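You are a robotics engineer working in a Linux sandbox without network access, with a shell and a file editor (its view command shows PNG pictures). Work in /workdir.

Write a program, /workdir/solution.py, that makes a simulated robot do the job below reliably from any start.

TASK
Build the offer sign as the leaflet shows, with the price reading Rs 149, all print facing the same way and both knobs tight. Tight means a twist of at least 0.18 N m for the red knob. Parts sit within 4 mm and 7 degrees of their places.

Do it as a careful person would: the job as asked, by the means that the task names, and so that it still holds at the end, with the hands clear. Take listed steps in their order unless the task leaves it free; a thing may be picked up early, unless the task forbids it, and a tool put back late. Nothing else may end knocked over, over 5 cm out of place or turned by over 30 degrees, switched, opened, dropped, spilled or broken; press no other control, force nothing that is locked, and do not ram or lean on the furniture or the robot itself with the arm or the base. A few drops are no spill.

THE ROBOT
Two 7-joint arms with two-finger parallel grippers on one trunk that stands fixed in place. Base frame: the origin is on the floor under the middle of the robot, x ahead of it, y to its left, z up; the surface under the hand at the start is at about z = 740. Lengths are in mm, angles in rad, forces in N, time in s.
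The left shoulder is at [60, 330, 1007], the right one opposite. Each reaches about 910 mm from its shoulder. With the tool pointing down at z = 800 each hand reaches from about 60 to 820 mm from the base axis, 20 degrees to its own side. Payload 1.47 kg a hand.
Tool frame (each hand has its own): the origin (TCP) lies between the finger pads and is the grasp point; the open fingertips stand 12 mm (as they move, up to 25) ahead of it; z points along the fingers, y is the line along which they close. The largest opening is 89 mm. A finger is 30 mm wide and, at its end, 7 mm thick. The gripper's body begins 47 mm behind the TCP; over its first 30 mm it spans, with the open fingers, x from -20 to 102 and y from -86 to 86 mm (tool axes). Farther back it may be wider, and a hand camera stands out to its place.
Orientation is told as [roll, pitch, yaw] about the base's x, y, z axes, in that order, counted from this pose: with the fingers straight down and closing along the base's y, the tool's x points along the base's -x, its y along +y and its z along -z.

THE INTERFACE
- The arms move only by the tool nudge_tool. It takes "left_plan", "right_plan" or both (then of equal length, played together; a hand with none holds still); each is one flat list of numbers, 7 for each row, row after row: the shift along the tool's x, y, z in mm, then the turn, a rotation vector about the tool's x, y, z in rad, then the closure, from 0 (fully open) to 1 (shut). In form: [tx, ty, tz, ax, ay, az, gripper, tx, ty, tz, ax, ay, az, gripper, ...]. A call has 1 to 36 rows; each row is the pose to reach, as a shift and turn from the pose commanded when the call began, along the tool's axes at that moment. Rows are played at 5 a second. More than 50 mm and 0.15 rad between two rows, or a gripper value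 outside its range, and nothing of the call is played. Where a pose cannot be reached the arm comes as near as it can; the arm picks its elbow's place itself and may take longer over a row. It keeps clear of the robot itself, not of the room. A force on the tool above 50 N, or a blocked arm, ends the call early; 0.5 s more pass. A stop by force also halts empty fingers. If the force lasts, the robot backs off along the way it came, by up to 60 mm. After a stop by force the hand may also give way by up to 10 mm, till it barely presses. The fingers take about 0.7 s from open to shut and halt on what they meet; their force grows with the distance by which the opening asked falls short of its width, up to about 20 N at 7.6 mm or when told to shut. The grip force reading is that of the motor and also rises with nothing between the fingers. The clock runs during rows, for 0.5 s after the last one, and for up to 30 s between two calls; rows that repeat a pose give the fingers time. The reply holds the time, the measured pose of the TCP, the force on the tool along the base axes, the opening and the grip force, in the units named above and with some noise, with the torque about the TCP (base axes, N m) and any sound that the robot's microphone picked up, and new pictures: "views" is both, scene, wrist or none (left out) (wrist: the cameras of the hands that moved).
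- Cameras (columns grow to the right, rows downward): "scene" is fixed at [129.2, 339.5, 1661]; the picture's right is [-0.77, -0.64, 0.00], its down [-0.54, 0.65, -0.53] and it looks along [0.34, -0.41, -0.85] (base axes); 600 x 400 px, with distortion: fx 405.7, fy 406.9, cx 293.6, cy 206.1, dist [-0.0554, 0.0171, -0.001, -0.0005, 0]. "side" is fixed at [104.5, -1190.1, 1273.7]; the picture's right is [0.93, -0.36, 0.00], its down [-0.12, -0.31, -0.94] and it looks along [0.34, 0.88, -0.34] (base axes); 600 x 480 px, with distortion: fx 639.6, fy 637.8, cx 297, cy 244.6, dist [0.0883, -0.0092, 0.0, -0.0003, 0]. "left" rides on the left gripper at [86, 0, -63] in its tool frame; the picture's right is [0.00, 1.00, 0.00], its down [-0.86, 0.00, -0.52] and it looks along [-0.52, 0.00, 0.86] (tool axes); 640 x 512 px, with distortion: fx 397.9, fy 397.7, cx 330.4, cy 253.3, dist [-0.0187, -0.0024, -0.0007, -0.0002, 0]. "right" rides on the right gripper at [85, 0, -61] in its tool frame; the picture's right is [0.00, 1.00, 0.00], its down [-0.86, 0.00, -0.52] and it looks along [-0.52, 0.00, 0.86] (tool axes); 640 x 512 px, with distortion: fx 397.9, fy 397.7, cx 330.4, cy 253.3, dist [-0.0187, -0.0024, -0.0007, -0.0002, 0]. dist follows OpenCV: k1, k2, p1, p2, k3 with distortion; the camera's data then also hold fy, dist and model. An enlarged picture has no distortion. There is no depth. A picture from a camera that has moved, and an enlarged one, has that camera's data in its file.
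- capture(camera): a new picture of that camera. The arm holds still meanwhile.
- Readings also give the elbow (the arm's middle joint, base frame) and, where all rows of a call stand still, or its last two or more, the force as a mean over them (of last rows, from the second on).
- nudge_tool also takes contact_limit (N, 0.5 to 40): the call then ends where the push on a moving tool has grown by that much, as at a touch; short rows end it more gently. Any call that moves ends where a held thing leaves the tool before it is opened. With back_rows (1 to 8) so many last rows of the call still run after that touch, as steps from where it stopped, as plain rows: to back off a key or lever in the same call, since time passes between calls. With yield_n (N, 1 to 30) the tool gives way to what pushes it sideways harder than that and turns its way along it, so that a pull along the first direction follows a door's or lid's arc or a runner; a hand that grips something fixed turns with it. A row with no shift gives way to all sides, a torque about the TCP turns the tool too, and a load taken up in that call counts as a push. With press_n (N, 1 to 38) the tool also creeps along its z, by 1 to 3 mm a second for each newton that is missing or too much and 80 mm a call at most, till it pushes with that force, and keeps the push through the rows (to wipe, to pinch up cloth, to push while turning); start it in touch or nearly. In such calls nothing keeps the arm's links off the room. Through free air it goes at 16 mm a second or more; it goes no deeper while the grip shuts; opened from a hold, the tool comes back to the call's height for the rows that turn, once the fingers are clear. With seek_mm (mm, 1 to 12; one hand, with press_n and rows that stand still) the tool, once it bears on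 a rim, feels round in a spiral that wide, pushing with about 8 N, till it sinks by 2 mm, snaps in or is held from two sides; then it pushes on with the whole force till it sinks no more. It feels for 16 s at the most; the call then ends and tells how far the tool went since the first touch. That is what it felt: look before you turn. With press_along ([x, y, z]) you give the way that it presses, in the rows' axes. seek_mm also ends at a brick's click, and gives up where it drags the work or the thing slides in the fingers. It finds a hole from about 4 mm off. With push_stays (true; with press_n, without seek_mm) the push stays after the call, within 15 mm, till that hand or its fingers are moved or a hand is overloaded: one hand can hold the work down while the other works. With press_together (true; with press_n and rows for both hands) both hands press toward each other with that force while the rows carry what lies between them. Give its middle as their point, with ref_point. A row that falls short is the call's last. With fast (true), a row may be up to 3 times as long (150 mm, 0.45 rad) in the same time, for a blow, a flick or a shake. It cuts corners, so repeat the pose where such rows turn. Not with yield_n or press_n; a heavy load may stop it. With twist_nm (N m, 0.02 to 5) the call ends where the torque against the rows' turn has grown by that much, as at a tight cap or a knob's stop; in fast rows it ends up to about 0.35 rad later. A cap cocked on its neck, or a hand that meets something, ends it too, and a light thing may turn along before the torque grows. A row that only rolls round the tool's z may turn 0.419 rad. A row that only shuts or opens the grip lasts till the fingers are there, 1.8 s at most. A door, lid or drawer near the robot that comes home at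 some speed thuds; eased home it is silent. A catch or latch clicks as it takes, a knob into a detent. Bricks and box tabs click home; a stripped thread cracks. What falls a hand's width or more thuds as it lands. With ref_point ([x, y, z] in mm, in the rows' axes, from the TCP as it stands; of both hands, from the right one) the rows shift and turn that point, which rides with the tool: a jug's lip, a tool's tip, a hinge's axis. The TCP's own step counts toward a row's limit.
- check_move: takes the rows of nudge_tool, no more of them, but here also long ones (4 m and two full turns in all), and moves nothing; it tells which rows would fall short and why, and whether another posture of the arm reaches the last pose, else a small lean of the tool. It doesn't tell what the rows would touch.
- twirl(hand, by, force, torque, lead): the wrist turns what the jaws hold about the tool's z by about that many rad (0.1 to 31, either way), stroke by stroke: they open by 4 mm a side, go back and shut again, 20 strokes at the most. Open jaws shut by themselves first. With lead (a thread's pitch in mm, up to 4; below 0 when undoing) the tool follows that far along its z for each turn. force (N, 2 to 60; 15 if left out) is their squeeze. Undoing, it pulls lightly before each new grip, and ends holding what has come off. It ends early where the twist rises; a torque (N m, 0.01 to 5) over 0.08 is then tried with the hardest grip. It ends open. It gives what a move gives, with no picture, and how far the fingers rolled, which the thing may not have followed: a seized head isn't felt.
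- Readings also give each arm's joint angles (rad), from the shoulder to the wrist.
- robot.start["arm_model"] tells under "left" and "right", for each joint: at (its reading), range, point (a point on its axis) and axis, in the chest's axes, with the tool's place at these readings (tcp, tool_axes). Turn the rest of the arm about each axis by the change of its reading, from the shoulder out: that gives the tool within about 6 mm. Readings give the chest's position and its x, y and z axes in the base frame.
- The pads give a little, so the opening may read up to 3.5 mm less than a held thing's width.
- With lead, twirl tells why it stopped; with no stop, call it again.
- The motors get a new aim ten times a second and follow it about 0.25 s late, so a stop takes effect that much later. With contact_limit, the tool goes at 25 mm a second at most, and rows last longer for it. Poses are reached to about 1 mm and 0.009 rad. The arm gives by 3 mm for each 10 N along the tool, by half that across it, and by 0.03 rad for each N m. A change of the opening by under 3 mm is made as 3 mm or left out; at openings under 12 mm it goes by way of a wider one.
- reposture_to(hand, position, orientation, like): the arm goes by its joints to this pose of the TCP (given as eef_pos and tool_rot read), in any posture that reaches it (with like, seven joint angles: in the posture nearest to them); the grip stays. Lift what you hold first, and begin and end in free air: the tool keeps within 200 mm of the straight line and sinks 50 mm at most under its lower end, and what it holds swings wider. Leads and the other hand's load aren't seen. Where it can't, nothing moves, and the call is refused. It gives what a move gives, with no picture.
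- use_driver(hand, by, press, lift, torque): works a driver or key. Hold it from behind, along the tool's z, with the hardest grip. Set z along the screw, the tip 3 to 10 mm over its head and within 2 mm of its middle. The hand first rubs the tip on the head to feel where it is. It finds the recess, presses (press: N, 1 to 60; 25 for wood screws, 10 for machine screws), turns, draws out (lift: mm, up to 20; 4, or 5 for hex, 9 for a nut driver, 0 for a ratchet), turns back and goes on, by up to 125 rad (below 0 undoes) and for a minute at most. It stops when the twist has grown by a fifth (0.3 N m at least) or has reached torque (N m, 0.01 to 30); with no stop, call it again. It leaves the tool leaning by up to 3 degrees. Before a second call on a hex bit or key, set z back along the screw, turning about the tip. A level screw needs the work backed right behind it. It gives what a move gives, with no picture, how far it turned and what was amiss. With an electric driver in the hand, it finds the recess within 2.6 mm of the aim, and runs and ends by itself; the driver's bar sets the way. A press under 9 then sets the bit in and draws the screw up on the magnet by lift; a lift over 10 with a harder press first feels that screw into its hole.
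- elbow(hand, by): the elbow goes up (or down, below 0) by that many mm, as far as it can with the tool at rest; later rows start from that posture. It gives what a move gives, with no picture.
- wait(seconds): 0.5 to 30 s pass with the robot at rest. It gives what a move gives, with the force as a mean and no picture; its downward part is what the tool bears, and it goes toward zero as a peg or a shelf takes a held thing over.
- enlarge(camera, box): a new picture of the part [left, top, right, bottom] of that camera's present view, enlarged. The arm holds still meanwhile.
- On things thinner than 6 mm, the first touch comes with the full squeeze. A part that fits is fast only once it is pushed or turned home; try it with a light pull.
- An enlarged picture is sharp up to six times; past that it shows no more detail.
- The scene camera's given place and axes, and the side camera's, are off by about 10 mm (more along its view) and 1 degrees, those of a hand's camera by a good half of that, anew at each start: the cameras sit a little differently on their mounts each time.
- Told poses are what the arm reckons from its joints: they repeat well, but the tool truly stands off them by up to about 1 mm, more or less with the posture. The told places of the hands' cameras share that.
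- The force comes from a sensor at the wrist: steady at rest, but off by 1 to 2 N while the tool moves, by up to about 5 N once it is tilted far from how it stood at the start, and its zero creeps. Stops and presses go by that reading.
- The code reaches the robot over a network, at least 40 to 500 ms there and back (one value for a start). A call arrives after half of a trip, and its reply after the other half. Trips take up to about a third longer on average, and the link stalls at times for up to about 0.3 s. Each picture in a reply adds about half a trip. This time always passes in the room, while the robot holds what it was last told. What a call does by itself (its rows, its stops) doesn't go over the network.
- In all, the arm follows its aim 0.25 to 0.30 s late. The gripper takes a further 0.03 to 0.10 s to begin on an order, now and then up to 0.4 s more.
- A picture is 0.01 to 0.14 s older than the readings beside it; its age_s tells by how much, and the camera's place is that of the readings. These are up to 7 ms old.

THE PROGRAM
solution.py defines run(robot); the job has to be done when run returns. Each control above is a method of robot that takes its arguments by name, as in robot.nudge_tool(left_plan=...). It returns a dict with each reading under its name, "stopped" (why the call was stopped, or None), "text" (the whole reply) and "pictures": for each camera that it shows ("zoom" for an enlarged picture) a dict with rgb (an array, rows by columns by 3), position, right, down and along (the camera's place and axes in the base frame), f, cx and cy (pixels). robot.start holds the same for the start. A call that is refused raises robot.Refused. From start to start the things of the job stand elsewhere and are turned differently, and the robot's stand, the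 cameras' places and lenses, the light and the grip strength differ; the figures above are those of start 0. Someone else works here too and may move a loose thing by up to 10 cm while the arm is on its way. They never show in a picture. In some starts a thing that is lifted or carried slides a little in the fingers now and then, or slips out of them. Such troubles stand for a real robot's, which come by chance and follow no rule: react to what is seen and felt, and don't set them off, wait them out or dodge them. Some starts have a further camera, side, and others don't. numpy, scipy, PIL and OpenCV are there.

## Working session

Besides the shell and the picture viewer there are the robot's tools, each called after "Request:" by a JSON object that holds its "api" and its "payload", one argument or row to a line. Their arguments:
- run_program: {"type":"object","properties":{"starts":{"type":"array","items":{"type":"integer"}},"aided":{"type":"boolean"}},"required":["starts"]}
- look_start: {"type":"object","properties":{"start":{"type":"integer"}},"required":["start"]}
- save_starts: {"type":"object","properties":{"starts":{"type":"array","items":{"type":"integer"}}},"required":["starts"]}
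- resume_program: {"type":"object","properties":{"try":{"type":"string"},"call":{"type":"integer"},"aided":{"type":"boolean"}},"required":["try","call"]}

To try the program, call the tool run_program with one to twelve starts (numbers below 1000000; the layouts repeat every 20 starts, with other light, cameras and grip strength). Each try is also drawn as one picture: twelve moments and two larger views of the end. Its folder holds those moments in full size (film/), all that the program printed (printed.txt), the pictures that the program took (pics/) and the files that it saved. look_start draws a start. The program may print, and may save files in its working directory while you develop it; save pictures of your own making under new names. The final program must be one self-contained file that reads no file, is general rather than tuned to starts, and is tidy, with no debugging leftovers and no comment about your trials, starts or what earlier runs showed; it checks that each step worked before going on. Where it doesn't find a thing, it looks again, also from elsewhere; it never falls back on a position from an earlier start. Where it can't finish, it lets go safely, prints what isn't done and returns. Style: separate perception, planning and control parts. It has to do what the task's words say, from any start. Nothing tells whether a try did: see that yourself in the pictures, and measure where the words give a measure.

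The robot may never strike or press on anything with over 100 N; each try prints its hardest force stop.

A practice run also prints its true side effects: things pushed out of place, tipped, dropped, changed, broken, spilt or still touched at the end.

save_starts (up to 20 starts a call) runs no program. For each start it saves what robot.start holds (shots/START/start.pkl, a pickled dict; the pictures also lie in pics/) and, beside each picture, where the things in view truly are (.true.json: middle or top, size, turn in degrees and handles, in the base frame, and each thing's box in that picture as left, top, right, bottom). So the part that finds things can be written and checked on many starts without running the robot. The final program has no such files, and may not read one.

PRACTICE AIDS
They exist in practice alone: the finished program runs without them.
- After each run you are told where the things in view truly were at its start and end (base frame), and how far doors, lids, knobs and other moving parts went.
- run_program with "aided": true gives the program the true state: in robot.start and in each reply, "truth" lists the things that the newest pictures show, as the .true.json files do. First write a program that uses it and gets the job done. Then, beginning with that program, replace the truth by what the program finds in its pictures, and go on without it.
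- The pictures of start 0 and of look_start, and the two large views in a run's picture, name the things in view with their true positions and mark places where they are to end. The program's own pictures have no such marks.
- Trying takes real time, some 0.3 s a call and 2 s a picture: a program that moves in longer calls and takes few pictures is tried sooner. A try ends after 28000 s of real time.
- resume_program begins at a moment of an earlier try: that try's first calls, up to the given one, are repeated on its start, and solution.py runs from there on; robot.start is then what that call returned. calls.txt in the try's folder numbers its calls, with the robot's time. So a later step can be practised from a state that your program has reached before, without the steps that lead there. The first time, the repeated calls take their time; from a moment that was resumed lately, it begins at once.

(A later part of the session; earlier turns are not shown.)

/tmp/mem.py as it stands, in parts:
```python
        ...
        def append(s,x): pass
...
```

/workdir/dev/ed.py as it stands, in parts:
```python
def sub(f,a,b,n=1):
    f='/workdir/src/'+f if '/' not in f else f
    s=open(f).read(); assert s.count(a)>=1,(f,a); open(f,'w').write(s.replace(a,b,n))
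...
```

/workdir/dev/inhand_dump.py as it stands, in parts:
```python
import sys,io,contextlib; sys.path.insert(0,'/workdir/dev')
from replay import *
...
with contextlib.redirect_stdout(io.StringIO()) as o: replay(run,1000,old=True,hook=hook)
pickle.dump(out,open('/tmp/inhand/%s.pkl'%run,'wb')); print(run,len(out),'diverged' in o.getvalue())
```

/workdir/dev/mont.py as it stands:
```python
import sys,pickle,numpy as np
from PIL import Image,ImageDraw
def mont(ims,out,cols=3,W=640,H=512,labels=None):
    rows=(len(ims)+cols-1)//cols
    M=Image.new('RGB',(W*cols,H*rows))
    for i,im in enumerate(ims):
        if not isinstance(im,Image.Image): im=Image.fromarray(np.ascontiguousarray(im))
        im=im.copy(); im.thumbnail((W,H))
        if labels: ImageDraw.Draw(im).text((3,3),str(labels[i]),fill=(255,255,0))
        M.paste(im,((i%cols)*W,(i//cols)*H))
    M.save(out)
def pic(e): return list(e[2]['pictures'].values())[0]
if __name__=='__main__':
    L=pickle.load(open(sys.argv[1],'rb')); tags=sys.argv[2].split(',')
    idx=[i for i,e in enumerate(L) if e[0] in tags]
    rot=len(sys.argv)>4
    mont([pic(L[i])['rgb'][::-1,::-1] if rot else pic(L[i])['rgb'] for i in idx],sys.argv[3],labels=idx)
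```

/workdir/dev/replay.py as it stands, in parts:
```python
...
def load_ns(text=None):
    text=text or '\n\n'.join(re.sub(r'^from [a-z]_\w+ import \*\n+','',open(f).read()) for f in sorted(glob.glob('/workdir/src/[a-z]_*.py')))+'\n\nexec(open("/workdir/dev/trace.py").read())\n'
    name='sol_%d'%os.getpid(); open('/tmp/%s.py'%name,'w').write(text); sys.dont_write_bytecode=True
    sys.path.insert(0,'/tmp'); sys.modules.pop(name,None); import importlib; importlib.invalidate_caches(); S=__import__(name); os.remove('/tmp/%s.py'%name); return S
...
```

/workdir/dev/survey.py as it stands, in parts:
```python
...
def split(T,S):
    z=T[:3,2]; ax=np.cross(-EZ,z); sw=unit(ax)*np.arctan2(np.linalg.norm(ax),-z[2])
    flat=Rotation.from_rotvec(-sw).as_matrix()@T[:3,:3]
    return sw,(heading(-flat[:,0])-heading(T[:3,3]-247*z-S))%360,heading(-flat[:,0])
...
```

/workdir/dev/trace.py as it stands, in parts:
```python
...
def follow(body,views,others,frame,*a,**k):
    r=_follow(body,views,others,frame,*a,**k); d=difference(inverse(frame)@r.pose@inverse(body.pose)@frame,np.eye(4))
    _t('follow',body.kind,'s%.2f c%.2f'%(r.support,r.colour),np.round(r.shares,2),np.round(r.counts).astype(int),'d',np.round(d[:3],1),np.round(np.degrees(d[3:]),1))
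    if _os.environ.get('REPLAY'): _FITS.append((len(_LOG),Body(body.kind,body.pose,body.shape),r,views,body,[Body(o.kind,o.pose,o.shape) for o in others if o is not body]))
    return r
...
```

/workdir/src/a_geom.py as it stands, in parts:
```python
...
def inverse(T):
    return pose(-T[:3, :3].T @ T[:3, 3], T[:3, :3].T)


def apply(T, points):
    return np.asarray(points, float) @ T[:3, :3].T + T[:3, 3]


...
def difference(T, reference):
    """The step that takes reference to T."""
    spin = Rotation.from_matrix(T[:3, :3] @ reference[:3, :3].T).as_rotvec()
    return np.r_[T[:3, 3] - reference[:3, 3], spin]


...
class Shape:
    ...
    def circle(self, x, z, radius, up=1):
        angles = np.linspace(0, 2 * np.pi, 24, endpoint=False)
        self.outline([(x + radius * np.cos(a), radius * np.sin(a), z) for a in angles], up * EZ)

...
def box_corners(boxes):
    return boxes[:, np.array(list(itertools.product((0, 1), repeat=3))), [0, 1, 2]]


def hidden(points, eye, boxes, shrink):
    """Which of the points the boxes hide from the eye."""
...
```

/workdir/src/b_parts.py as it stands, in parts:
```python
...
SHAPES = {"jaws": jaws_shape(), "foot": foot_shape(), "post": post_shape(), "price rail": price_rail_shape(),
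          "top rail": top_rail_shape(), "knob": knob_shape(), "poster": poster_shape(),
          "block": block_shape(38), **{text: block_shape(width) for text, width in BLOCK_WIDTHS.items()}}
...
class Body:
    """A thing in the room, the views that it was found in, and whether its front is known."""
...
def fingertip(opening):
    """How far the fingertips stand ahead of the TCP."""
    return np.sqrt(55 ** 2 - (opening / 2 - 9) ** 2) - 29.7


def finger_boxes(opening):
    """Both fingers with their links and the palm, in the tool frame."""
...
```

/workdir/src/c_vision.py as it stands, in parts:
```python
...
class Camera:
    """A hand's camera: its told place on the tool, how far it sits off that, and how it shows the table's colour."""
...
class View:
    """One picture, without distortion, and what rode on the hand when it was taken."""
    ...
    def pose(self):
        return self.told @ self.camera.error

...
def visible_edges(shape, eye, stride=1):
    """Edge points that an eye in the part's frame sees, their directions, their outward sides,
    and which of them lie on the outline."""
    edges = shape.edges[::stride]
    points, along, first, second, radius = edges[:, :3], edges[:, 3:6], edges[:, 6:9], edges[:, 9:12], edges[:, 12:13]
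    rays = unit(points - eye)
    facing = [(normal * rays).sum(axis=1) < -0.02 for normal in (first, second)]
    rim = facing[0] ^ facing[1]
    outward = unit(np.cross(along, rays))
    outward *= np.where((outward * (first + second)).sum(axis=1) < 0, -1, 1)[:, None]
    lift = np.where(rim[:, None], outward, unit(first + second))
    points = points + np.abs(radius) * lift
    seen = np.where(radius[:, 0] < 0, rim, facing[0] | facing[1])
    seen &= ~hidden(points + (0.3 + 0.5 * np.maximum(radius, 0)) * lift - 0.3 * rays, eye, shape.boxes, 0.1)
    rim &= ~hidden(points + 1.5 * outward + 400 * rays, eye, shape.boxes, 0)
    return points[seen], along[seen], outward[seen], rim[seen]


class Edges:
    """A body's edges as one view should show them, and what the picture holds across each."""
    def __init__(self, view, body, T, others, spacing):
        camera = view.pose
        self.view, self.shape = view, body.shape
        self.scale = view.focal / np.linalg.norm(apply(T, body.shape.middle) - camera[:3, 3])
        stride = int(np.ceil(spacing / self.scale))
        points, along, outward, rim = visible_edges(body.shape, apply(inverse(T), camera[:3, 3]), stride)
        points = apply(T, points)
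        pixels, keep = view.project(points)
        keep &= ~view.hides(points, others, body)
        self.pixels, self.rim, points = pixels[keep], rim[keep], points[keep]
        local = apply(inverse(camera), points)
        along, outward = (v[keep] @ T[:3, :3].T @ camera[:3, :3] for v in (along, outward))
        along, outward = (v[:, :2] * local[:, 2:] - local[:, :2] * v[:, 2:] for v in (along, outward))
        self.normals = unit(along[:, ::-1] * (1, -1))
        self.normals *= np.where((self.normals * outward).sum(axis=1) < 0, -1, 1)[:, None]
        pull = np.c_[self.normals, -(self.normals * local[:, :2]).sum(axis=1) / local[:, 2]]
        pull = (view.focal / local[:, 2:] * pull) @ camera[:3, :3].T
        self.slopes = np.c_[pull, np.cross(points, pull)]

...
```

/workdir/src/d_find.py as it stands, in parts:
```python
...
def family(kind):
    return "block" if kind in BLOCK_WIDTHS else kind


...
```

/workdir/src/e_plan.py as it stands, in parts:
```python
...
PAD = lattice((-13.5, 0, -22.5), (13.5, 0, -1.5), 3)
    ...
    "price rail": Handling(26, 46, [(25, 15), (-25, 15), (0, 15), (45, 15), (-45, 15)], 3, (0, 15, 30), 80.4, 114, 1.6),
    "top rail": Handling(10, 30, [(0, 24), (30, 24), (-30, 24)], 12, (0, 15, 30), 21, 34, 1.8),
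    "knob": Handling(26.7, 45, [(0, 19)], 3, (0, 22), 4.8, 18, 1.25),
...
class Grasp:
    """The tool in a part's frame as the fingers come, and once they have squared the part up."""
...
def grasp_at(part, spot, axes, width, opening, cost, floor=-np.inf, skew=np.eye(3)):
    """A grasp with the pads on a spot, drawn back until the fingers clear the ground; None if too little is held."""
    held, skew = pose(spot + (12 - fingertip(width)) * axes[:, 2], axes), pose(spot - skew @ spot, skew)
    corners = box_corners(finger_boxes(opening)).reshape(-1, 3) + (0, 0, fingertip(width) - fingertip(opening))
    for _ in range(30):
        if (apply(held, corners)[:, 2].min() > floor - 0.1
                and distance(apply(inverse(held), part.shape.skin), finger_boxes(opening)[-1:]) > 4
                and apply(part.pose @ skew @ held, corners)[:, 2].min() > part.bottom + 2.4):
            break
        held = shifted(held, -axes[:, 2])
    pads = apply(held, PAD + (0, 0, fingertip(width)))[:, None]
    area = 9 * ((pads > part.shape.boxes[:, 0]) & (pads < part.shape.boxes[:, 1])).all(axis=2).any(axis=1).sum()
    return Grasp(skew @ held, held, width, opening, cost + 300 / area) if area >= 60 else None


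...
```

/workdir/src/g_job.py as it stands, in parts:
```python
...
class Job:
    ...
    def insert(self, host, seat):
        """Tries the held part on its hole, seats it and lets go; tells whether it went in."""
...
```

View /tmp/m.png

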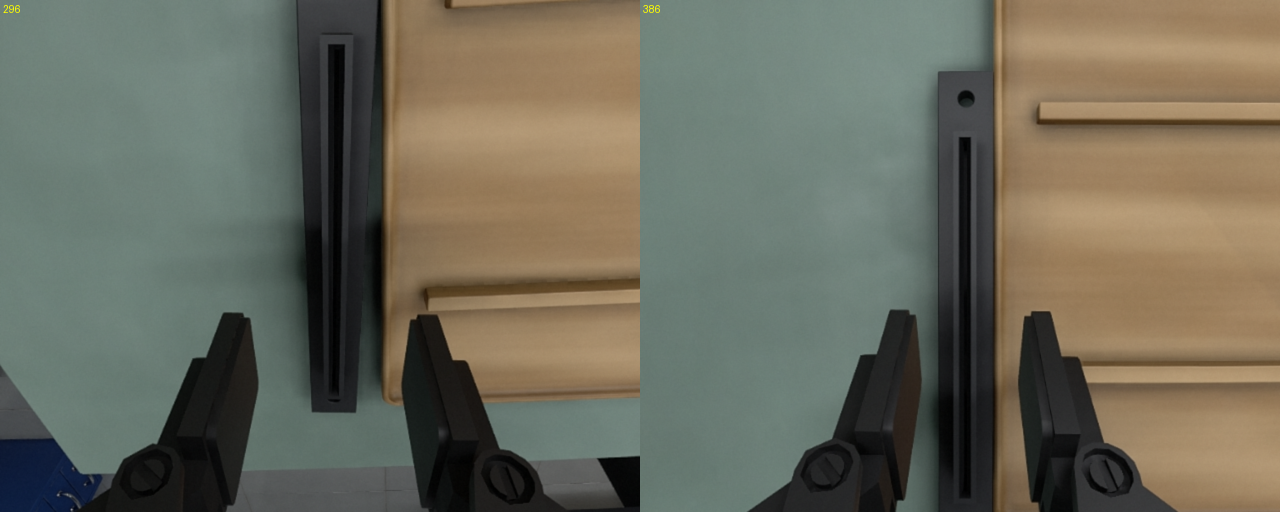

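```bash
cd /workdir; cat src/a_geom.py | sed -n 1,203p; cat dev/ed.py; cat /tmp/inhand.log
```

```text
import copy
import itertools
from contextlib import suppress
from dataclasses import dataclass, field
from functools import cached_property

import cv2
import numpy as np
from scipy.linalg import expm
from scipy.ndimage import gaussian_filter1d
from scipy.optimize import least_squares
from scipy.spatial.transform import Rotation

# =============================================================================
# Geometry
# =============================================================================

EX, EY, EZ = np.eye(3)
TOOL_DOWN = np.diag([-1.0, 1.0, -1.0])


def unit(v):
    v = np.asarray(v, float)
    return v / np.maximum(np.linalg.norm(v, axis=-1, keepdims=True), 1e-12)


def turn(axis, degrees):
    return Rotation.from_rotvec(unit(axis) * np.radians(degrees)).as_matrix()


def pose(position=(0, 0, 0), rotation=np.eye(3)):
    T = np.eye(4)
    T[:3, :3], T[:3, 3] = rotation, position
    return T


def inverse(T):
    return pose(-T[:3, :3].T @ T[:3, 3], T[:3, :3].T)


def apply(T, points):
    return np.asarray(points, float) @ T[:3, :3].T + T[:3, 3]


def shifted(T, by):
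    return pose(T[:3, 3] + by, T[:3, :3])


def raised(T, height):
    return shifted(T, height * EZ)


def stepped(T, step):
    """T after a small shift and a turn about its own origin, both in its parent's axes."""
    return pose(T[:3, 3] + step[:3], Rotation.from_rotvec(step[3:]).as_matrix() @ T[:3, :3])


def difference(T, reference):
    """The step that takes reference to T."""
    spin = Rotation.from_matrix(T[:3, :3] @ reference[:3, :3].T).as_rotvec()
    return np.r_[T[:3, 3] - reference[:3, 3], spin]


def twisted(T, twist):
    """T after a screw motion that is given about the base frame's origin."""
    generator = np.zeros((4, 4))
    generator[:3, :3], generator[:3, 3] = np.cross(np.eye(3), twist[3:]), twist[:3]
    return expm(generator) @ T


def spread(frame, shifts, turns):
    """Six twists that span an uncertainty of so many mm and degrees along a frame's axes."""
    axes, sizes = frame[:3, :3], np.r_[np.ones(3) * shifts, np.ones(3) * np.radians(turns)]
    return np.block([[axes, np.cross(frame[:3, 3], axes.T).T], [np.zeros((3, 3)), axes]]) * sizes


def gap(A, B):
    """Distance in mm and angle in degrees between two poses."""
    step = difference(A, B)
    return np.linalg.norm(step[:3]), np.degrees(np.linalg.norm(step[3:]))


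def heading(vector):
    return np.degrees(np.arctan2(vector[1], vector[0]))


def lean(T):
    """Angle in degrees between a pose's z axis and the vertical."""
    return np.degrees(np.arccos(np.clip(T[2, 2], -1, 1)))


def wrap(degrees):
    return (degrees + 180) % 360 - 180


class Shape:
    """A rigid thing as boxes that hide and collide, and edges that show in pictures.

    A thing that isn't of one tone has marks instead: a tone and the points that show it.
    """

    def __init__(self, tone, symmetry=1):
        self.tone, self.symmetry = tone, symmetry
        self.boxes = np.zeros((0, 2, 3))
        self.edges = np.zeros((0, 13))
        self.marks = None

    def edge(self, a, b, normal, other=None, radius=0.0):
        """An edge between the faces with these normals, or a line on one face."""
        a, b = np.asarray(a, float), np.asarray(b, float)
        count = max(1, int(round(np.linalg.norm(b - a))))
        points = a + (np.arange(count)[:, None] + 0.5) / count * (b - a)
        rest = np.r_[unit(b - a), normal, normal if other is None else other, radius]
        self.edges = np.vstack([self.edges, np.c_[points, np.tile(rest, (count, 1))]])

    def solid(self, low, high):
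        self.boxes = np.concatenate([self.boxes, [[low, high]]])

    def box(self, low, high, radius=0.0):
        """A solid box with its twelve, possibly rounded, edges."""
        self.solid(low, high)
        ends = np.array([low, high], float) + [[radius], [-radius]]
        for k, i, j in ((0, 1, 2), (1, 2, 0), (2, 0, 1)):
            for side_i, side_j in itertools.product((0, 1), repeat=2):
                a, b = ends.copy()
                a[i] = b[i] = ends[side_i, i]
                a[j] = b[j] = ends[side_j, j]
                self.edge(a, b, np.eye(3)[i] * (2 * side_i - 1), np.eye(3)[j] * (2 * side_j - 1), radius)

    def block(self, length, width, bottom, top, radius=0.0, x=0.0):
        self.box((x - length / 2, -width / 2, bottom), (x + length / 2, width / 2, top), radius)

    def outline(self, corners, normal):
        for a, b in zip(corners, np.roll(corners, -1, axis=0)):
            self.edge(a, b, normal)

    def rectangle(self, x, y, z, length, width, up=1):
        corners = [(x + i * length / 2, y + j * width / 2, z) for i, j in ((-1, -1), (1, -1), (1, 1), (-1, 1))]
        self.outline(corners, up * EZ)

    def circle(self, x, z, radius, up=1):
        angles = np.linspace(0, 2 * np.pi, 24, endpoint=False)
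        self.outline([(x + radius * np.cos(a), radius * np.sin(a), z) for a in angles], up * EZ)

    def prism(self, sides, radius, bottom, top):
        """An upright regular prism with a corner on the x axis."""
        rays = [turn(EZ, 180 * k / sides) @ EX for k in range(2 * sides + 1)]
        for k in range(0, 2 * sides, 2):
            a, b, face = radius * rays[k], radius * rays[k + 2], rays[k + 1]
            self.edge(a + top * EZ, b + top * EZ, face, EZ)
            self.edge(a + bottom * EZ, b + bottom * EZ, face, -EZ)
            self.edge(a + bottom * EZ, a + top * EZ, face, turn(EZ, -360 / sides) @ face)

    def rod(self, radius, bottom, top):
        """The two flanks of an upright cylinder."""
        for normal in (EX, EY, -EX, -EY):
            self.edge(bottom * EZ, top * EZ, normal, np.cross(EZ, normal), -radius)

    @cached_property
    def corners(self):
        return box_corners(self.boxes).reshape(-1, 3)

    @cached_property
    def core(self):
        """Points that lie well inside."""
        return np.vstack([lattice(low + np.minimum(3, (high - low) / 2), high - np.minimum(3, (high - low) / 2), 10)
                          for low, high in self.boxes])

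    @cached_property
    def skin(self):
        """Points all over the surface."""
        clouds = [(lattice(low, high, 7), low, high) for low, high in self.boxes]
        return np.vstack([cloud[((cloud == low) | (cloud == high)).any(axis=1)] for cloud, low, high in clouds])

    @cached_property
    def middle(self):
        return (self.boxes.min(axis=(0, 1)) + self.boxes.max(axis=(0, 1))) / 2


def lattice(low, high, spacing):
    """Evenly spread points that fill a box."""
    lines = [np.linspace(a, b, int(np.ceil((b - a) / spacing)) + 1) for a, b in zip(low, high)]
    return np.stack(np.meshgrid(*lines, indexing="ij"), axis=-1).reshape(-1, len(lines))


def box_corners(boxes):
    return boxes[:, np.array(list(itertools.product((0, 1), repeat=3))), [0, 1, 2]]


def hidden(points, eye, boxes, shrink):
    """Which of the points the boxes hide from the eye."""
    low, high = boxes[:, 0] + shrink, boxes[:, 1] - shrink
    rays = points - eye
    slope = 1 / np.where(np.abs(rays) < 1e-9, 1e-9, rays)[:, None]
    near, far = (low - eye) * slope, (high - eye) * slope
    enter, leave = np.minimum(near, far).max(axis=2), np.maximum(near, far).min(axis=2)
    return ((enter < leave) & (enter < 1) & (leave > 0)).any(axis=1)


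def distance(points, boxes):
    """The least distance from the points to the boxes, along the boxes' axes; below zero inside."""
    outside = np.maximum(boxes[:, 0] - points[:, None], points[:, None] - boxes[:, 1])
    return outside.max(axis=2).min(initial=np.inf)
def sub(f,a,b,n=1):
    f='/workdir/src/'+f if '/' not in f else f
    s=open(f).read(); assert s.count(a)>=1,(f,a); open(f,'w').write(s.replace(a,b,n))
def between(f,a,b,new):
    f='/workdir/src/'+f if '/' not in f else f
    s=open(f).read(); i=s.index(a); j=s.index(b,i+1) if b else len(s); open(f,'w').write(s[:i]+new+s[j:])
032_start71 29 False
032_start73 27 False
```

```bash
cd /workdir; cat runs/0{24,25,26,27,28,29,30,31,32,33,34,35,36,41}_*/printed.txt 2>/dev/null | grep '!!' | sed 's/^[0-9]*s //' | cut -c1-90 | sort | uniq -c | sort -rn | head -30; grep -c "way down" runs/0[2-4]*/printed.txt | grep -v ":0"; cat /tmp/inhand.log | wc -l
```

```text
     19 recover !! the right arm stopped: out of reach
     10 insert !! the 1 met something on its way down
      4 pick !! the fingers didn't close on the top rail
      2 take_anyhow !! the poster can't be grasped
      2 pick !! the fingers met something at the top rail
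      2 inspect !! the sign lacks the Rs and the 1 and the 4 and the 9
      2 inspect !! the sign lacks the 9
      2 confirm !! the poster isn't seated
      1 set_down !! there is no clear way for the right hand
      1 pick !! there is no clear way for the left hand
      1 pick !! the top rail doesn't come free
      1 pick !! the post doesn't come free
      1 pick !! the left arm stopped: stopped in row 6 (left hand): the held thing left the tool; 
      1 pick !! the left arm stopped: stopped in row 3 (left hand): the held thing left the tool; 
      1 pick !! the knob has moved
      1 pick !! the fingers met something at the post
      1 pick !! the fingers didn't close on the knob
      1 inspect !! the sign lacks the 4
      1 insert !! the right arm stopped: stopped in row 2 (right hand): the held thing left the to
      1 insert !! the right arm stopped: out of reach
      1 insert !! the left arm stopped: stopped in row 2 (left hand): the force on the tool passed
      1 insert !! the left arm stopped: stopped in row 17 (left hand): the force on the tool passe
      1 insert !! the left arm stopped: stopped in row 12 (left hand): the held thing left the too
      1 confirm !! the right arm stopped: out of reach
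runs/041_start110/printed.txt:11
4
```

```bash
cd /workdir; grep -l "out of reach" runs/0[2-4]*/printed.txt; python - <<'E'
import sys; sys.path.insert(0,'/workdir/dev')
from ed import *
sub('e_plan.py','''    pads = apply(held, PAD + (0, 0, fingertip(width)))[:, None]
    area = 9 * ((pads > part.shape.boxes[:, 0]) & (pads < part.shape.boxes[:, 1])).all(axis=2).any(axis=1).sum()
    return Grasp(skew @ held, held, width, opening, cost + 300 / area) if area >= 60 else None
''','''    pads, boxes = apply(held, PAD + (0, 0, fingertip(width)))[:, None], part.shape.boxes
    covered = ((pads > boxes[:, 0]) & (pads < boxes[:, 1]) | (np.abs(axes[:, 1]) > 0.99)).all(axis=2)
    area = 9 * covered.any(axis=1).sum()
    if area < 60:
        return None
    width = min(width, np.ptp(box_corners(boxes[covered.any(axis=0)]) @ axes[:, 1]))
    return Grasp(skew @ held, held, width, opening, cost + 300 / area)
''')
sub('e_plan.py','[(0, 24), (30, 24), (-30, 24)]','[(0, 24), (30, 24), (-30, 24), (0, 28.5)]')
E
sleep 420; cat /tmp/inhand.log | wc -l
```

```text
runs/032_start71/printed.txt
runs/032_start75/printed.txt
17
```

```bash
cd /workdir; cat > dev/inhand.py <<'E'
import sys,glob; sys.path.insert(0,'/workdir/dev')
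from replay import *
from mont import mont
def cases(pat='*'):
    return [c for f in sorted(glob.glob('/tmp/inhand/%s.pkl'%pat)) for c in pickle.load(open(f,'rb')) if c['kind']!='poster']
def build(S,c,grip):
    cam=S.Camera.__new__(S.Camera); cam.mount,cam.error,cam.table_colour=c['mount'],c['error'],c['table']
    load=S.Body(c['kind'],c['tool']@grip,S.SHAPES[c['key']])
    v=S.View.__new__(S.View); v.camera,v.tool,v.load=cam,c['tool'],load
    v.screens=[(None,c['tool'],S.finger_boxes(c['opening'])),(load,load.pose,load.shape.boxes)]
    v.focal,v.centre,v.image,v.told,v.tones=c['focal'],c['centre'],cv2.imdecode(c['image'],1).astype(np.float32),c['tool']@cam.mount,{}
    return v,load,[S.Body(k,T,S.SHAPES[k]) for k,T in c['others']]
def dev(S,c,a,b):
    P=S.pose((0,0,S.fingertip(c['opening'])-12)); d=S.difference(S.inverse(P)@a@S.inverse(b)@P,np.eye(4)); return np.r_[d[:3],np.degrees(d[3:])]
def draw(S,c,grip,label=''):
    v,load,others=build(S,c,grip); im=(255*(v.image/255.)**0.75).astype(np.uint8); k=2
    im=cv2.resize(im,None,fx=k,fy=k,interpolation=cv2.INTER_CUBIC)
    e=S.Edges(v,load,load.pose,others,3)
    for p,r in zip(e.pixels,e.rim): cv2.circle(im,(int(round(k*p[0]+.5)),int(round(k*p[1]+.5))),1,(0,255,255) if r else (255,0,255),-1)
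    im=np.ascontiguousarray(im[:,k*240:k*420]); cv2.putText(im,label,(2,14),0,0.5,(255,255,0),1); return cv2.cvtColor(im,cv2.COLOR_BGR2RGB)[...,::-1]
E
python - <<'E'
import sys; sys.path.insert(0,'/workdir/dev')
from inhand import *
S=load_ns(); C=cases(); import collections
print(len(C),collections.Counter(S.family(c['kind']) for c in C))
by=collections.defaultdict(list); seen=set()
for c in C:
    if (c['run'],c['hold']) not in seen:
        seen.add((c['run'],c['hold'])); by[S.family(c['kind'])].append(dev(S,c,c['post'],c['first']))
for k,v in by.items(): v=np.array(v); print(k,len(v),'median',np.round(np.median(v,0),1),'p90',np.round(np.percentile(abs(v),90,0),1))
E
```

```text
728 Counter({'block': 346, 'knob': 134, 'post': 109, 'price rail': 91, 'top rail': 48})
post 55 median [ 0.1  0.   0.1 -0.   0.1  0. ] p90 [0.5 0.2 0.6 0.2 0.6 0.1]
price rail 29 median [ 0.5  0.  -0.2  0.   0.2  0. ] p90 [1.1 0.2 0.8 0.3 0.5 0.2]
block 105 median [ 0.4  0.  -0.2 -0.  -0.4  0. ] p90 [1.  0.2 0.8 0.3 1.6 0.2]
top rail 23 median [ 0.4  0.  -0.2 -0.  -0.3  0. ] p90 [0.9 0.1 0.7 0.3 0.6 0.3]
knob 47 median [ 0.2  0.1 -0.2 -0.1  0.2  0.1] p90 [0.6 0.2 0.6 0.2 0.6 0.4]
```

```bash
cd /workdir; cat /tmp/inhand.log | wc -l; cat > dev/inhand_eval.py <<'E'
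"""inhand_eval.py name pattern [family]: tracks each hold with the current src; saves results"""
import sys; sys.path.insert(0,'/workdir/dev')
from inhand import *
import collections,time
S=load_ns(); S.follow=S._follow; S.fit=S._fit
name=sys.argv[1]; C=[c for c in cases(sys.argv[2]) if len(sys.argv)<4 or S.family(c['kind']) in sys.argv[3].split(',')]
res=[]; state={}; t0=time.process_time()
for c in C:
    key=(c['run'],c['hold']); n,grip=state.get(key,(0,c['first']))
    if n>=6: continue
    v,load,others=build(S,c,grip)
    if hasattr(S,'follow_held'): r=S.follow_held(load,v,others,c['tool']@c['first'],c['opening'])
    else: r=S.follow(load,[v],others,c['tool']@S.pose((0,0,S.fingertip(c['opening'])-12)),(1.2,0.4,1.2),(0.6,2,0.6),5)
    new=S.inverse(c['tool'])@r.pose if r.support>0.35 else grip
    res.append(dict(run=c['run'],call=c['call'],kind=c['kind'],n=n,grip=new,step=dev(S,c,new,grip),total=dev(S,c,new,c['first']),share=r.shares[0],count=r.counts[0],support=r.support)); state[key]=(n+1,new)
pickle.dump(res,open('/tmp/ih_%s.pkl'%name,'wb'))
by=collections.defaultdict(list)
for r in res: by[S.family(r['kind'])].append(r)
for k,v in by.items():
    st=np.array([r['step'] for r in v]); sh=np.array([r['share'] for r in v])
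    print(k,len(v),'share p1/5/50',np.round(np.percentile(sh,[1,5,50]),2),'count',np.round(np.percentile([r['count'] for r in v],[5,50])),'step p50',np.round(np.percentile(abs(st),50,0)[[0,2,4]],2),'p90',np.round(np.percentile(abs(st),90,0)[[0,2,4]],2),'odd',int(((abs(st[:,0])>2)|(st[:,2]<-2)|(abs(st[:,4])>3)).sum()))
print('cpu/fit %.2f'%((time.process_time()-t0)/len(res)))
E
sleep 240; cat /tmp/inhand.log | wc -l; grep -c True /tmp/inhand.log;  OMP_NUM_THREADS=1 python dev/inhand_eval.py old '*'
```

```text
26
26
0
post 119 share p1/5/50 [0.5  0.69 0.86] count [ 78. 103.] step p50 [0.17 0.3  0.19] p90 [0.67 1.35 0.65] odd 4
price rail 94 share p1/5/50 [0.53 0.66 0.83] count [104. 194.] step p50 [0.27 0.18 0.17] p90 [0.76 0.83 1.02] odd 4
block 333 share p1/5/50 [0.67 0.76 0.95] count [14. 35.] step p50 [0.29 0.22 0.39] p90 [0.88 0.79 1.7 ] odd 6
top rail 50 share p1/5/50 [0.66 0.67 0.76] count [118. 252.] step p50 [0.2  0.2  0.26] p90 [0.88 0.87 1.06] odd 1
knob 121 share p1/5/50 [0.72 0.79 0.91] count [ 54. 110.] step p50 [0.21 0.21 0.19] p90 [0.49 0.53 0.49] odd 0
cpu/fit 0.10
```

```bash
cd /workdir; cp src/c_vision.py /tmp/c_vision_old.py; python - <<'E'
import sys; sys.path.insert(0,'/workdir/dev')
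from ed import *
sub('c_vision.py','rim &= ~hidden(points + 1.5 * outward + 400 * rays, eye, shape.boxes, 0)','rim &= ~hidden(eye + 3 * (points + 0.65 * outward - eye), eye, shape.boxes, 0)')
sub('c_vision.py','self.scale = view.focal / np.linalg.norm(apply(T, body.shape.middle) - camera[:3, 3])','self.scale = view.focal / np.linalg.norm(body.middle - camera[:3, 3])')
E
OMP_NUM_THREADS=1 python dev/inhand_eval.py v1 '*'; cat > dev/inhand_show.py <<'E'
import sys; sys.path.insert(0,'/workdir/dev')
from inhand import *
S=load_ns(); res=pickle.load(open('/tmp/ih_%s.pkl'%sys.argv[1],'rb')); C={(c['run'],c['call']):c for c in cases()}
sel=[r for r in res for x,y,z,a,b,g in [r['step']] if eval(sys.argv[2],dict(r=r,x=x,z=z,b=b,kind=S.family(r['kind']),share=r['share']))]
for r in sel[:24]: print(r['run'],r['call'],r['kind'],r['n'],'sh%.2f'%r['share'],np.round(r['step'][[0,2,4]],1),np.round(r['total'][[0,2,4]],1))
ims=[draw(S,C[r['run'],r['call']],r['grip'],'%s %d %s %.2f'%(r['run'][9:],r['call'],r['kind'],r['share'])) for r in sel[:10]]
if ims:
    ims=[cv2.resize(i,None,fx=0.75,fy=0.75,interpolation=cv2.INTER_AREA) for i in ims]; ims+=[0*ims[0]]*(-len(ims)%5)
    cv2.imwrite('/tmp/m.png',np.vstack([np.hstack(ims[k:k+5]) for k in range(0,len(ims),5)])[...,::-1])
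E
python dev/inhand_show.py v1 "abs(x)>2 or z<-2 or abs(b)>3"
```

```text
post 119 share p1/5/50 [0.54 0.7  0.86] count [101. 118.] step p50 [0.2  0.26 0.22] p90 [0.5  1.06 0.68] odd 1
price rail 94 share p1/5/50 [0.7  0.75 0.89] count [171. 314.] step p50 [0.22 0.16 0.12] p90 [0.82 0.82 0.71] odd 5
block 333 share p1/5/50 [0.72 0.79 0.95] count [25. 80.] step p50 [0.29 0.2  0.38] p90 [0.87 0.84 1.58] odd 8
top rail 50 share p1/5/50 [0.67 0.72 0.8 ] count [172. 338.] step p50 [0.21 0.23 0.34] p90 [0.8  0.98 1.43] odd 3
knob 121 share p1/5/50 [0.72 0.79 0.92] count [ 54. 110.] step p50 [0.21 0.21 0.19] p90 [0.49 0.53 0.49] odd 0
cpu/fit 0.09
032_start71 268 4 2 sh0.94 [ 0.5 -0.8  3.4] [ 1.5 -1.4  2.3]
032_start73 199 1 2 sh0.79 [-0.3  0.2  3.1] [1.1 1.4 2. ]
032_start78 160 price rail 1 sh0.92 [-0.4  0.8  4.2] [0.3 0.4 4.6]
036_start83 271 4 2 sh0.96 [ 1.6 -2.3 -1.1] [ 1.2 -2.1  0.9]
036_start83 351 top rail 1 sh0.67 [ 0.1 -2.3  1.1] [-0.2 -2.9  0.9]
036_start85 129 price rail 1 sh0.86 [-0.   2.9 -4.2] [ 0.6  3.3 -4.4]
036_start95 204 1 1 sh0.95 [ 2.4  1.9 -2.5] [ 1.7  2.1 -1. ]
036_start95 215 1 3 sh0.84 [-0.6 -0.1  3.4] [1.2 2.  2.3]
036_start96 218 1 2 sh0.78 [ 9.5 15.1  0.2] [10.8 14.3 -0.7]
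041_start100 215 1 2 sh0.88 [-0.5  0.1  3.3] [ 0.5 -0.3  2.4]
041_start107 145 price rail 0 sh0.70 [ 0.4 -2.   0.7] [ 0.4 -2.   0.7]
041_start108 356 top rail 1 sh0.77 [-0.1 -2.3  1.2] [ 0.7 -2.3  1.1]
041_start110 217 1 2 sh0.71 [-1.4  4.5  3. ] [-1.3  3.9  1.8]
041_start112 141 price rail 1 sh0.83 [ 0.4  2.5 -3.7] [ 1.5  2.6 -3.4]
041_start118 351 top rail 1 sh0.81 [-0.1 -1.8 -3.4] [ 0.5 -1.9 -3.7]
041_start119 123 post 1 sh0.53 [ 2.8 10.5  2.5] [ 2.9 10.5  3. ]
041_start119 321 price rail 1 sh0.84 [ 0.9  4.  -5.9] [ 2.2  3.8 -6. ]
```

View /tmp/m.png

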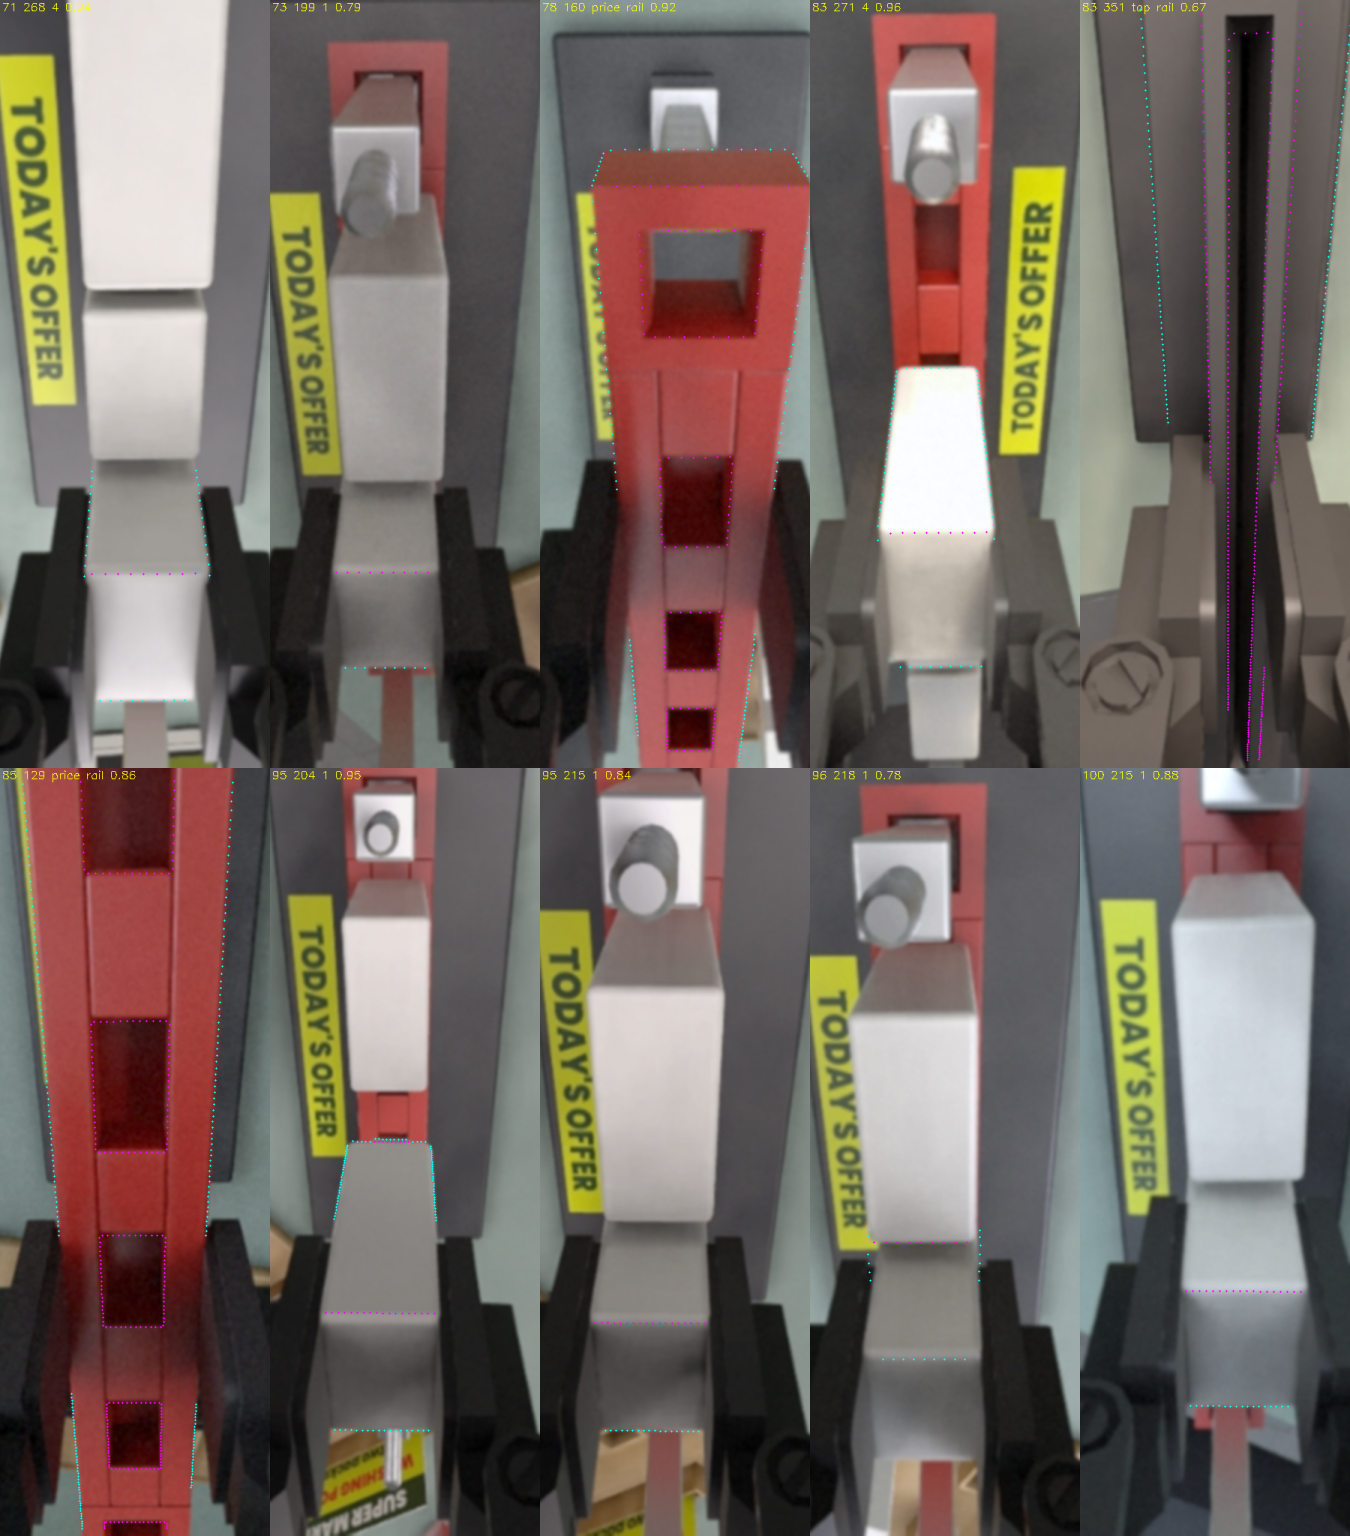

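```bash
cd /workdir; python - <<'E'
import sys; sys.path.insert(0,'/workdir/dev')
from inhand import *
import collections
S=load_ns(); H=collections.defaultdict(list)
for c in cases():
    if S.family(c['kind'])=='block': H[c['run'],c['hold']].append(c)
def tab(c,g): return (S.inverse(c['first'])@g)[[0,2],3]
rows=[]
for k,v in H.items():
    if len(v)<3: continue
    rows.append((len(v)-2,k,v[0]['kind'],[np.round(tab(c,c['post']),1).tolist() for c in v[:5]],[round(dev(S,c,c['post'],c['first'])[4],1) for c in v[:5]]))
print(collections.Counter(r[0] for r in rows))
one=np.array([r[3][2] for r in rows if r[0]==1]); print('first-try holds: tab dx,dz p5/50/95',np.percentile(one,[5,50,95],axis=0).round(1).tolist())
for r in sorted(rows,reverse=True)[:16]: print(r[0],r[1][0],r[2],r[3],np.array(r[4]).tolist())
E
```

```text
Counter({1: 91, 2: 4, 9: 1, 8: 1, 14: 1, 10: 1})
first-try holds: tab dx,dz p5/50/95 [[-2.5, -4.6], [-0.3, 0.3], [1.4, 1.2]]
14 036_start91 4 [[0.4, -0.1], [0.4, 0.1], [6.3, 6.8], [6.3, 6.7], [6.5, 6.4]] [-0.8, -0.8, -8.0, -7.9, -7.8]
10 041_start110 1 [[2.0, 0.6], [8.6, 4.1], [10.7, 1.7], [9.1, 0.9], [8.6, 0.6]] [2.5, 4.4, 4.9, 4.3, 4.1]
9 036_start85 9 [[-0.1, -2.0], [1.1, -0.3], [1.2, -0.9], [1.5, -1.0], [1.7, -1.2]] [-1.6, -0.6, -0.8, -0.5, -0.2]
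8 036_start86 1 [[-0.2, 0.6], [-1.5, -0.5], [-4.5, -1.3], [-4.9, -1.5], [-4.8, -1.6]] [-0.7, 0.0, 2.8, 3.1, 3.1]
2 041_start113 1 [[-0.4, -0.2], [-0.4, -0.2], [-2.5, -0.1], [-2.9, -0.1]] [-0.5, -0.8, 2.1, 2.5]
2 041_start102 4 [[-0.7, 0.7], [-0.0, 0.1], [-3.0, -2.1], [-2.8, -2.1]] [0.8, -0.5, 2.5, 2.3]
2 036_start96 9 [[0.2, 0.5], [0.1, 0.5], [-0.9, 4.7], [-0.0, 3.9]] [-1.0, -1.2, -3.3, -2.1]
2 036_start95 1 [[-0.6, -0.3], [-3.6, -0.9], [-3.2, -2.2], [-3.0, -2.2]] [1.5, 3.9, 2.7, 2.3]
1 041_start119 9 [[0.2, 0.4], [1.0, -3.5], [1.8, -3.2]] [-0.8, 1.2, 1.5]
1 041_start119 4 [[-0.5, 0.8], [-0.6, 0.8], [-1.4, 1.2]] [1.2, 1.5, 1.8]
1 041_start119 1 [[0.3, 0.2], [0.2, 0.0], [0.0, -0.1]] [1.2, 1.3, 1.2]
1 041_start119 Rs [[-0.1, 0.1], [-0.2, 0.2], [1.0, 0.3]] [-0.6, -0.8, 1.2]
1 041_start118 9 [[-0.2, 0.8], [-0.5, 0.8], [-1.2, 0.9]] [-0.7, -0.5, -0.0]
1 041_start118 4 [[0.5, 0.5], [0.0, 1.0], [-2.4, 1.3]] [-0.7, -0.5, 2.1]
1 041_start118 1 [[-0.4, -0.5], [-0.7, -0.3], [-0.6, -0.3]] [1.7, 1.8, 1.7]
1 041_start118 Rs [[-0.3, 0.2], [-0.5, 0.2], [-1.2, 0.6]] [-0.4, -0.3, -0.1]
```

```bash
cd /workdir; python - <<'E'
import sys; sys.path.insert(0,'/workdir/dev')
from inhand import *
import collections
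S=load_ns()
for fam,skip,pts in (('post',1,[(0,0,0)]),('price rail',2,[(-100,0,0),(100,0,0)]),('top rail',1,[(-100,0,0),(100,0,0)]),('knob',1,[(0,0,0)])):
    H=collections.defaultdict(list)
    for c in cases():
        if S.family(c['kind'])==fam: H[c['run'],c['hold']].append(c)
    def off(c,g): return (S.apply(S.inverse(c['first'])@g,pts)-pts).ravel()
    rows=[(len(v)-skip,k,[np.round(off(c,c['post']),1).tolist() for c in v[skip:skip+2]]) for k,v in H.items() if len(v)>skip]
    print(fam,dict(collections.Counter(r[0] for r in rows)))
    one=np.array([r[2][0] for r in rows if r[0]==1]); print('  first-try p5/50/95',np.percentile(one,[5,50,95],axis=0).round(1).tolist())
    for r in sorted(rows,reverse=True)[:5]:
        if r[0]>1: print('  ',r[0],r[1][0],r[2])
E
```

```text
post {1: 56, 18: 1}
  first-try p5/50/95 [[-0.8, -1.7, -2.1], [0.0, -0.2, -0.2], [1.1, 0.4, 0.5]]
   18 041_start119 [[-0.1, -8.5, -11.2], [0.2, -5.6, -19.4]]
price rail {1: 21, 4: 1, 2: 3, 3: 1}
  first-try p5/50/95 [[-1.3, -0.6, -6.1, -1.5, -0.4, -12.2], [0.5, -0.1, 0.0, 0.4, 0.0, 0.3], [1.4, 0.3, 4.1, 1.3, 0.4, 1.6]]
   4 036_start85 [[0.2, 0.3, -12.8, -0.4, 0.1, 2.4], [1.0, 0.4, -15.8, 0.0, -0.0, 3.9]]
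   3 041_start110 [[1.0, -0.1, 1.0, 1.0, -0.3, 1.4], [0.9, -0.1, 0.6, 0.9, -0.2, 1.6]]
   2 041_start112 [[0.4, -0.0, 2.0, 0.0, -0.2, -10.7], [-0.1, -0.2, 1.7, -0.5, -0.3, -10.9]]
   2 036_start91 [[1.1, 0.1, -0.5, 1.1, -0.8, 0.8], [1.1, 0.1, -0.5, 1.1, -0.8, 0.8]]
   2 036_start86 [[-1.2, -0.1, 0.9, -1.2, 0.2, 0.3], [-1.3, -0.2, 1.0, -1.3, 0.2, 0.2]]
top rail {1: 23, 3: 1}
  first-try p5/50/95 [[-0.8, -0.5, -5.0, -0.8, -0.4, -2.0], [0.2, 0.0, 0.2, 0.2, 0.1, 0.4], [0.9, 0.6, 2.7, 0.9, 0.5, 2.4]]
   3 032_start78 [[-0.4, 0.5, 1.0, -0.4, -0.5, -1.6], [-0.1, 0.5, 1.8, -0.2, -0.6, -2.3]]
knob {1: 39, 2: 5, 5: 1, 3: 1, 17: 1, 6: 1, 9: 1}
  first-try p5/50/95 [[-0.4, -0.4, -0.2], [0.4, -0.1, 0.4], [1.6, 0.1, 1.3]]
   17 036_start94 [[-0.3, -0.1, 0.4], [-0.3, -0.2, 0.4]]
   9 041_start104 [[1.0, -0.1, 0.9], [1.1, -0.1, 1.1]]
   6 036_start97 [[0.0, 0.1, 0.4], [-0.0, 0.1, 0.5]]
   5 036_start81 [[-0.3, 0.2, -0.2], [-0.4, -0.0, -0.1]]
   3 036_start83 [[0.3, -0.2, 0.7], [0.6, -0.2, 1.0]]
```

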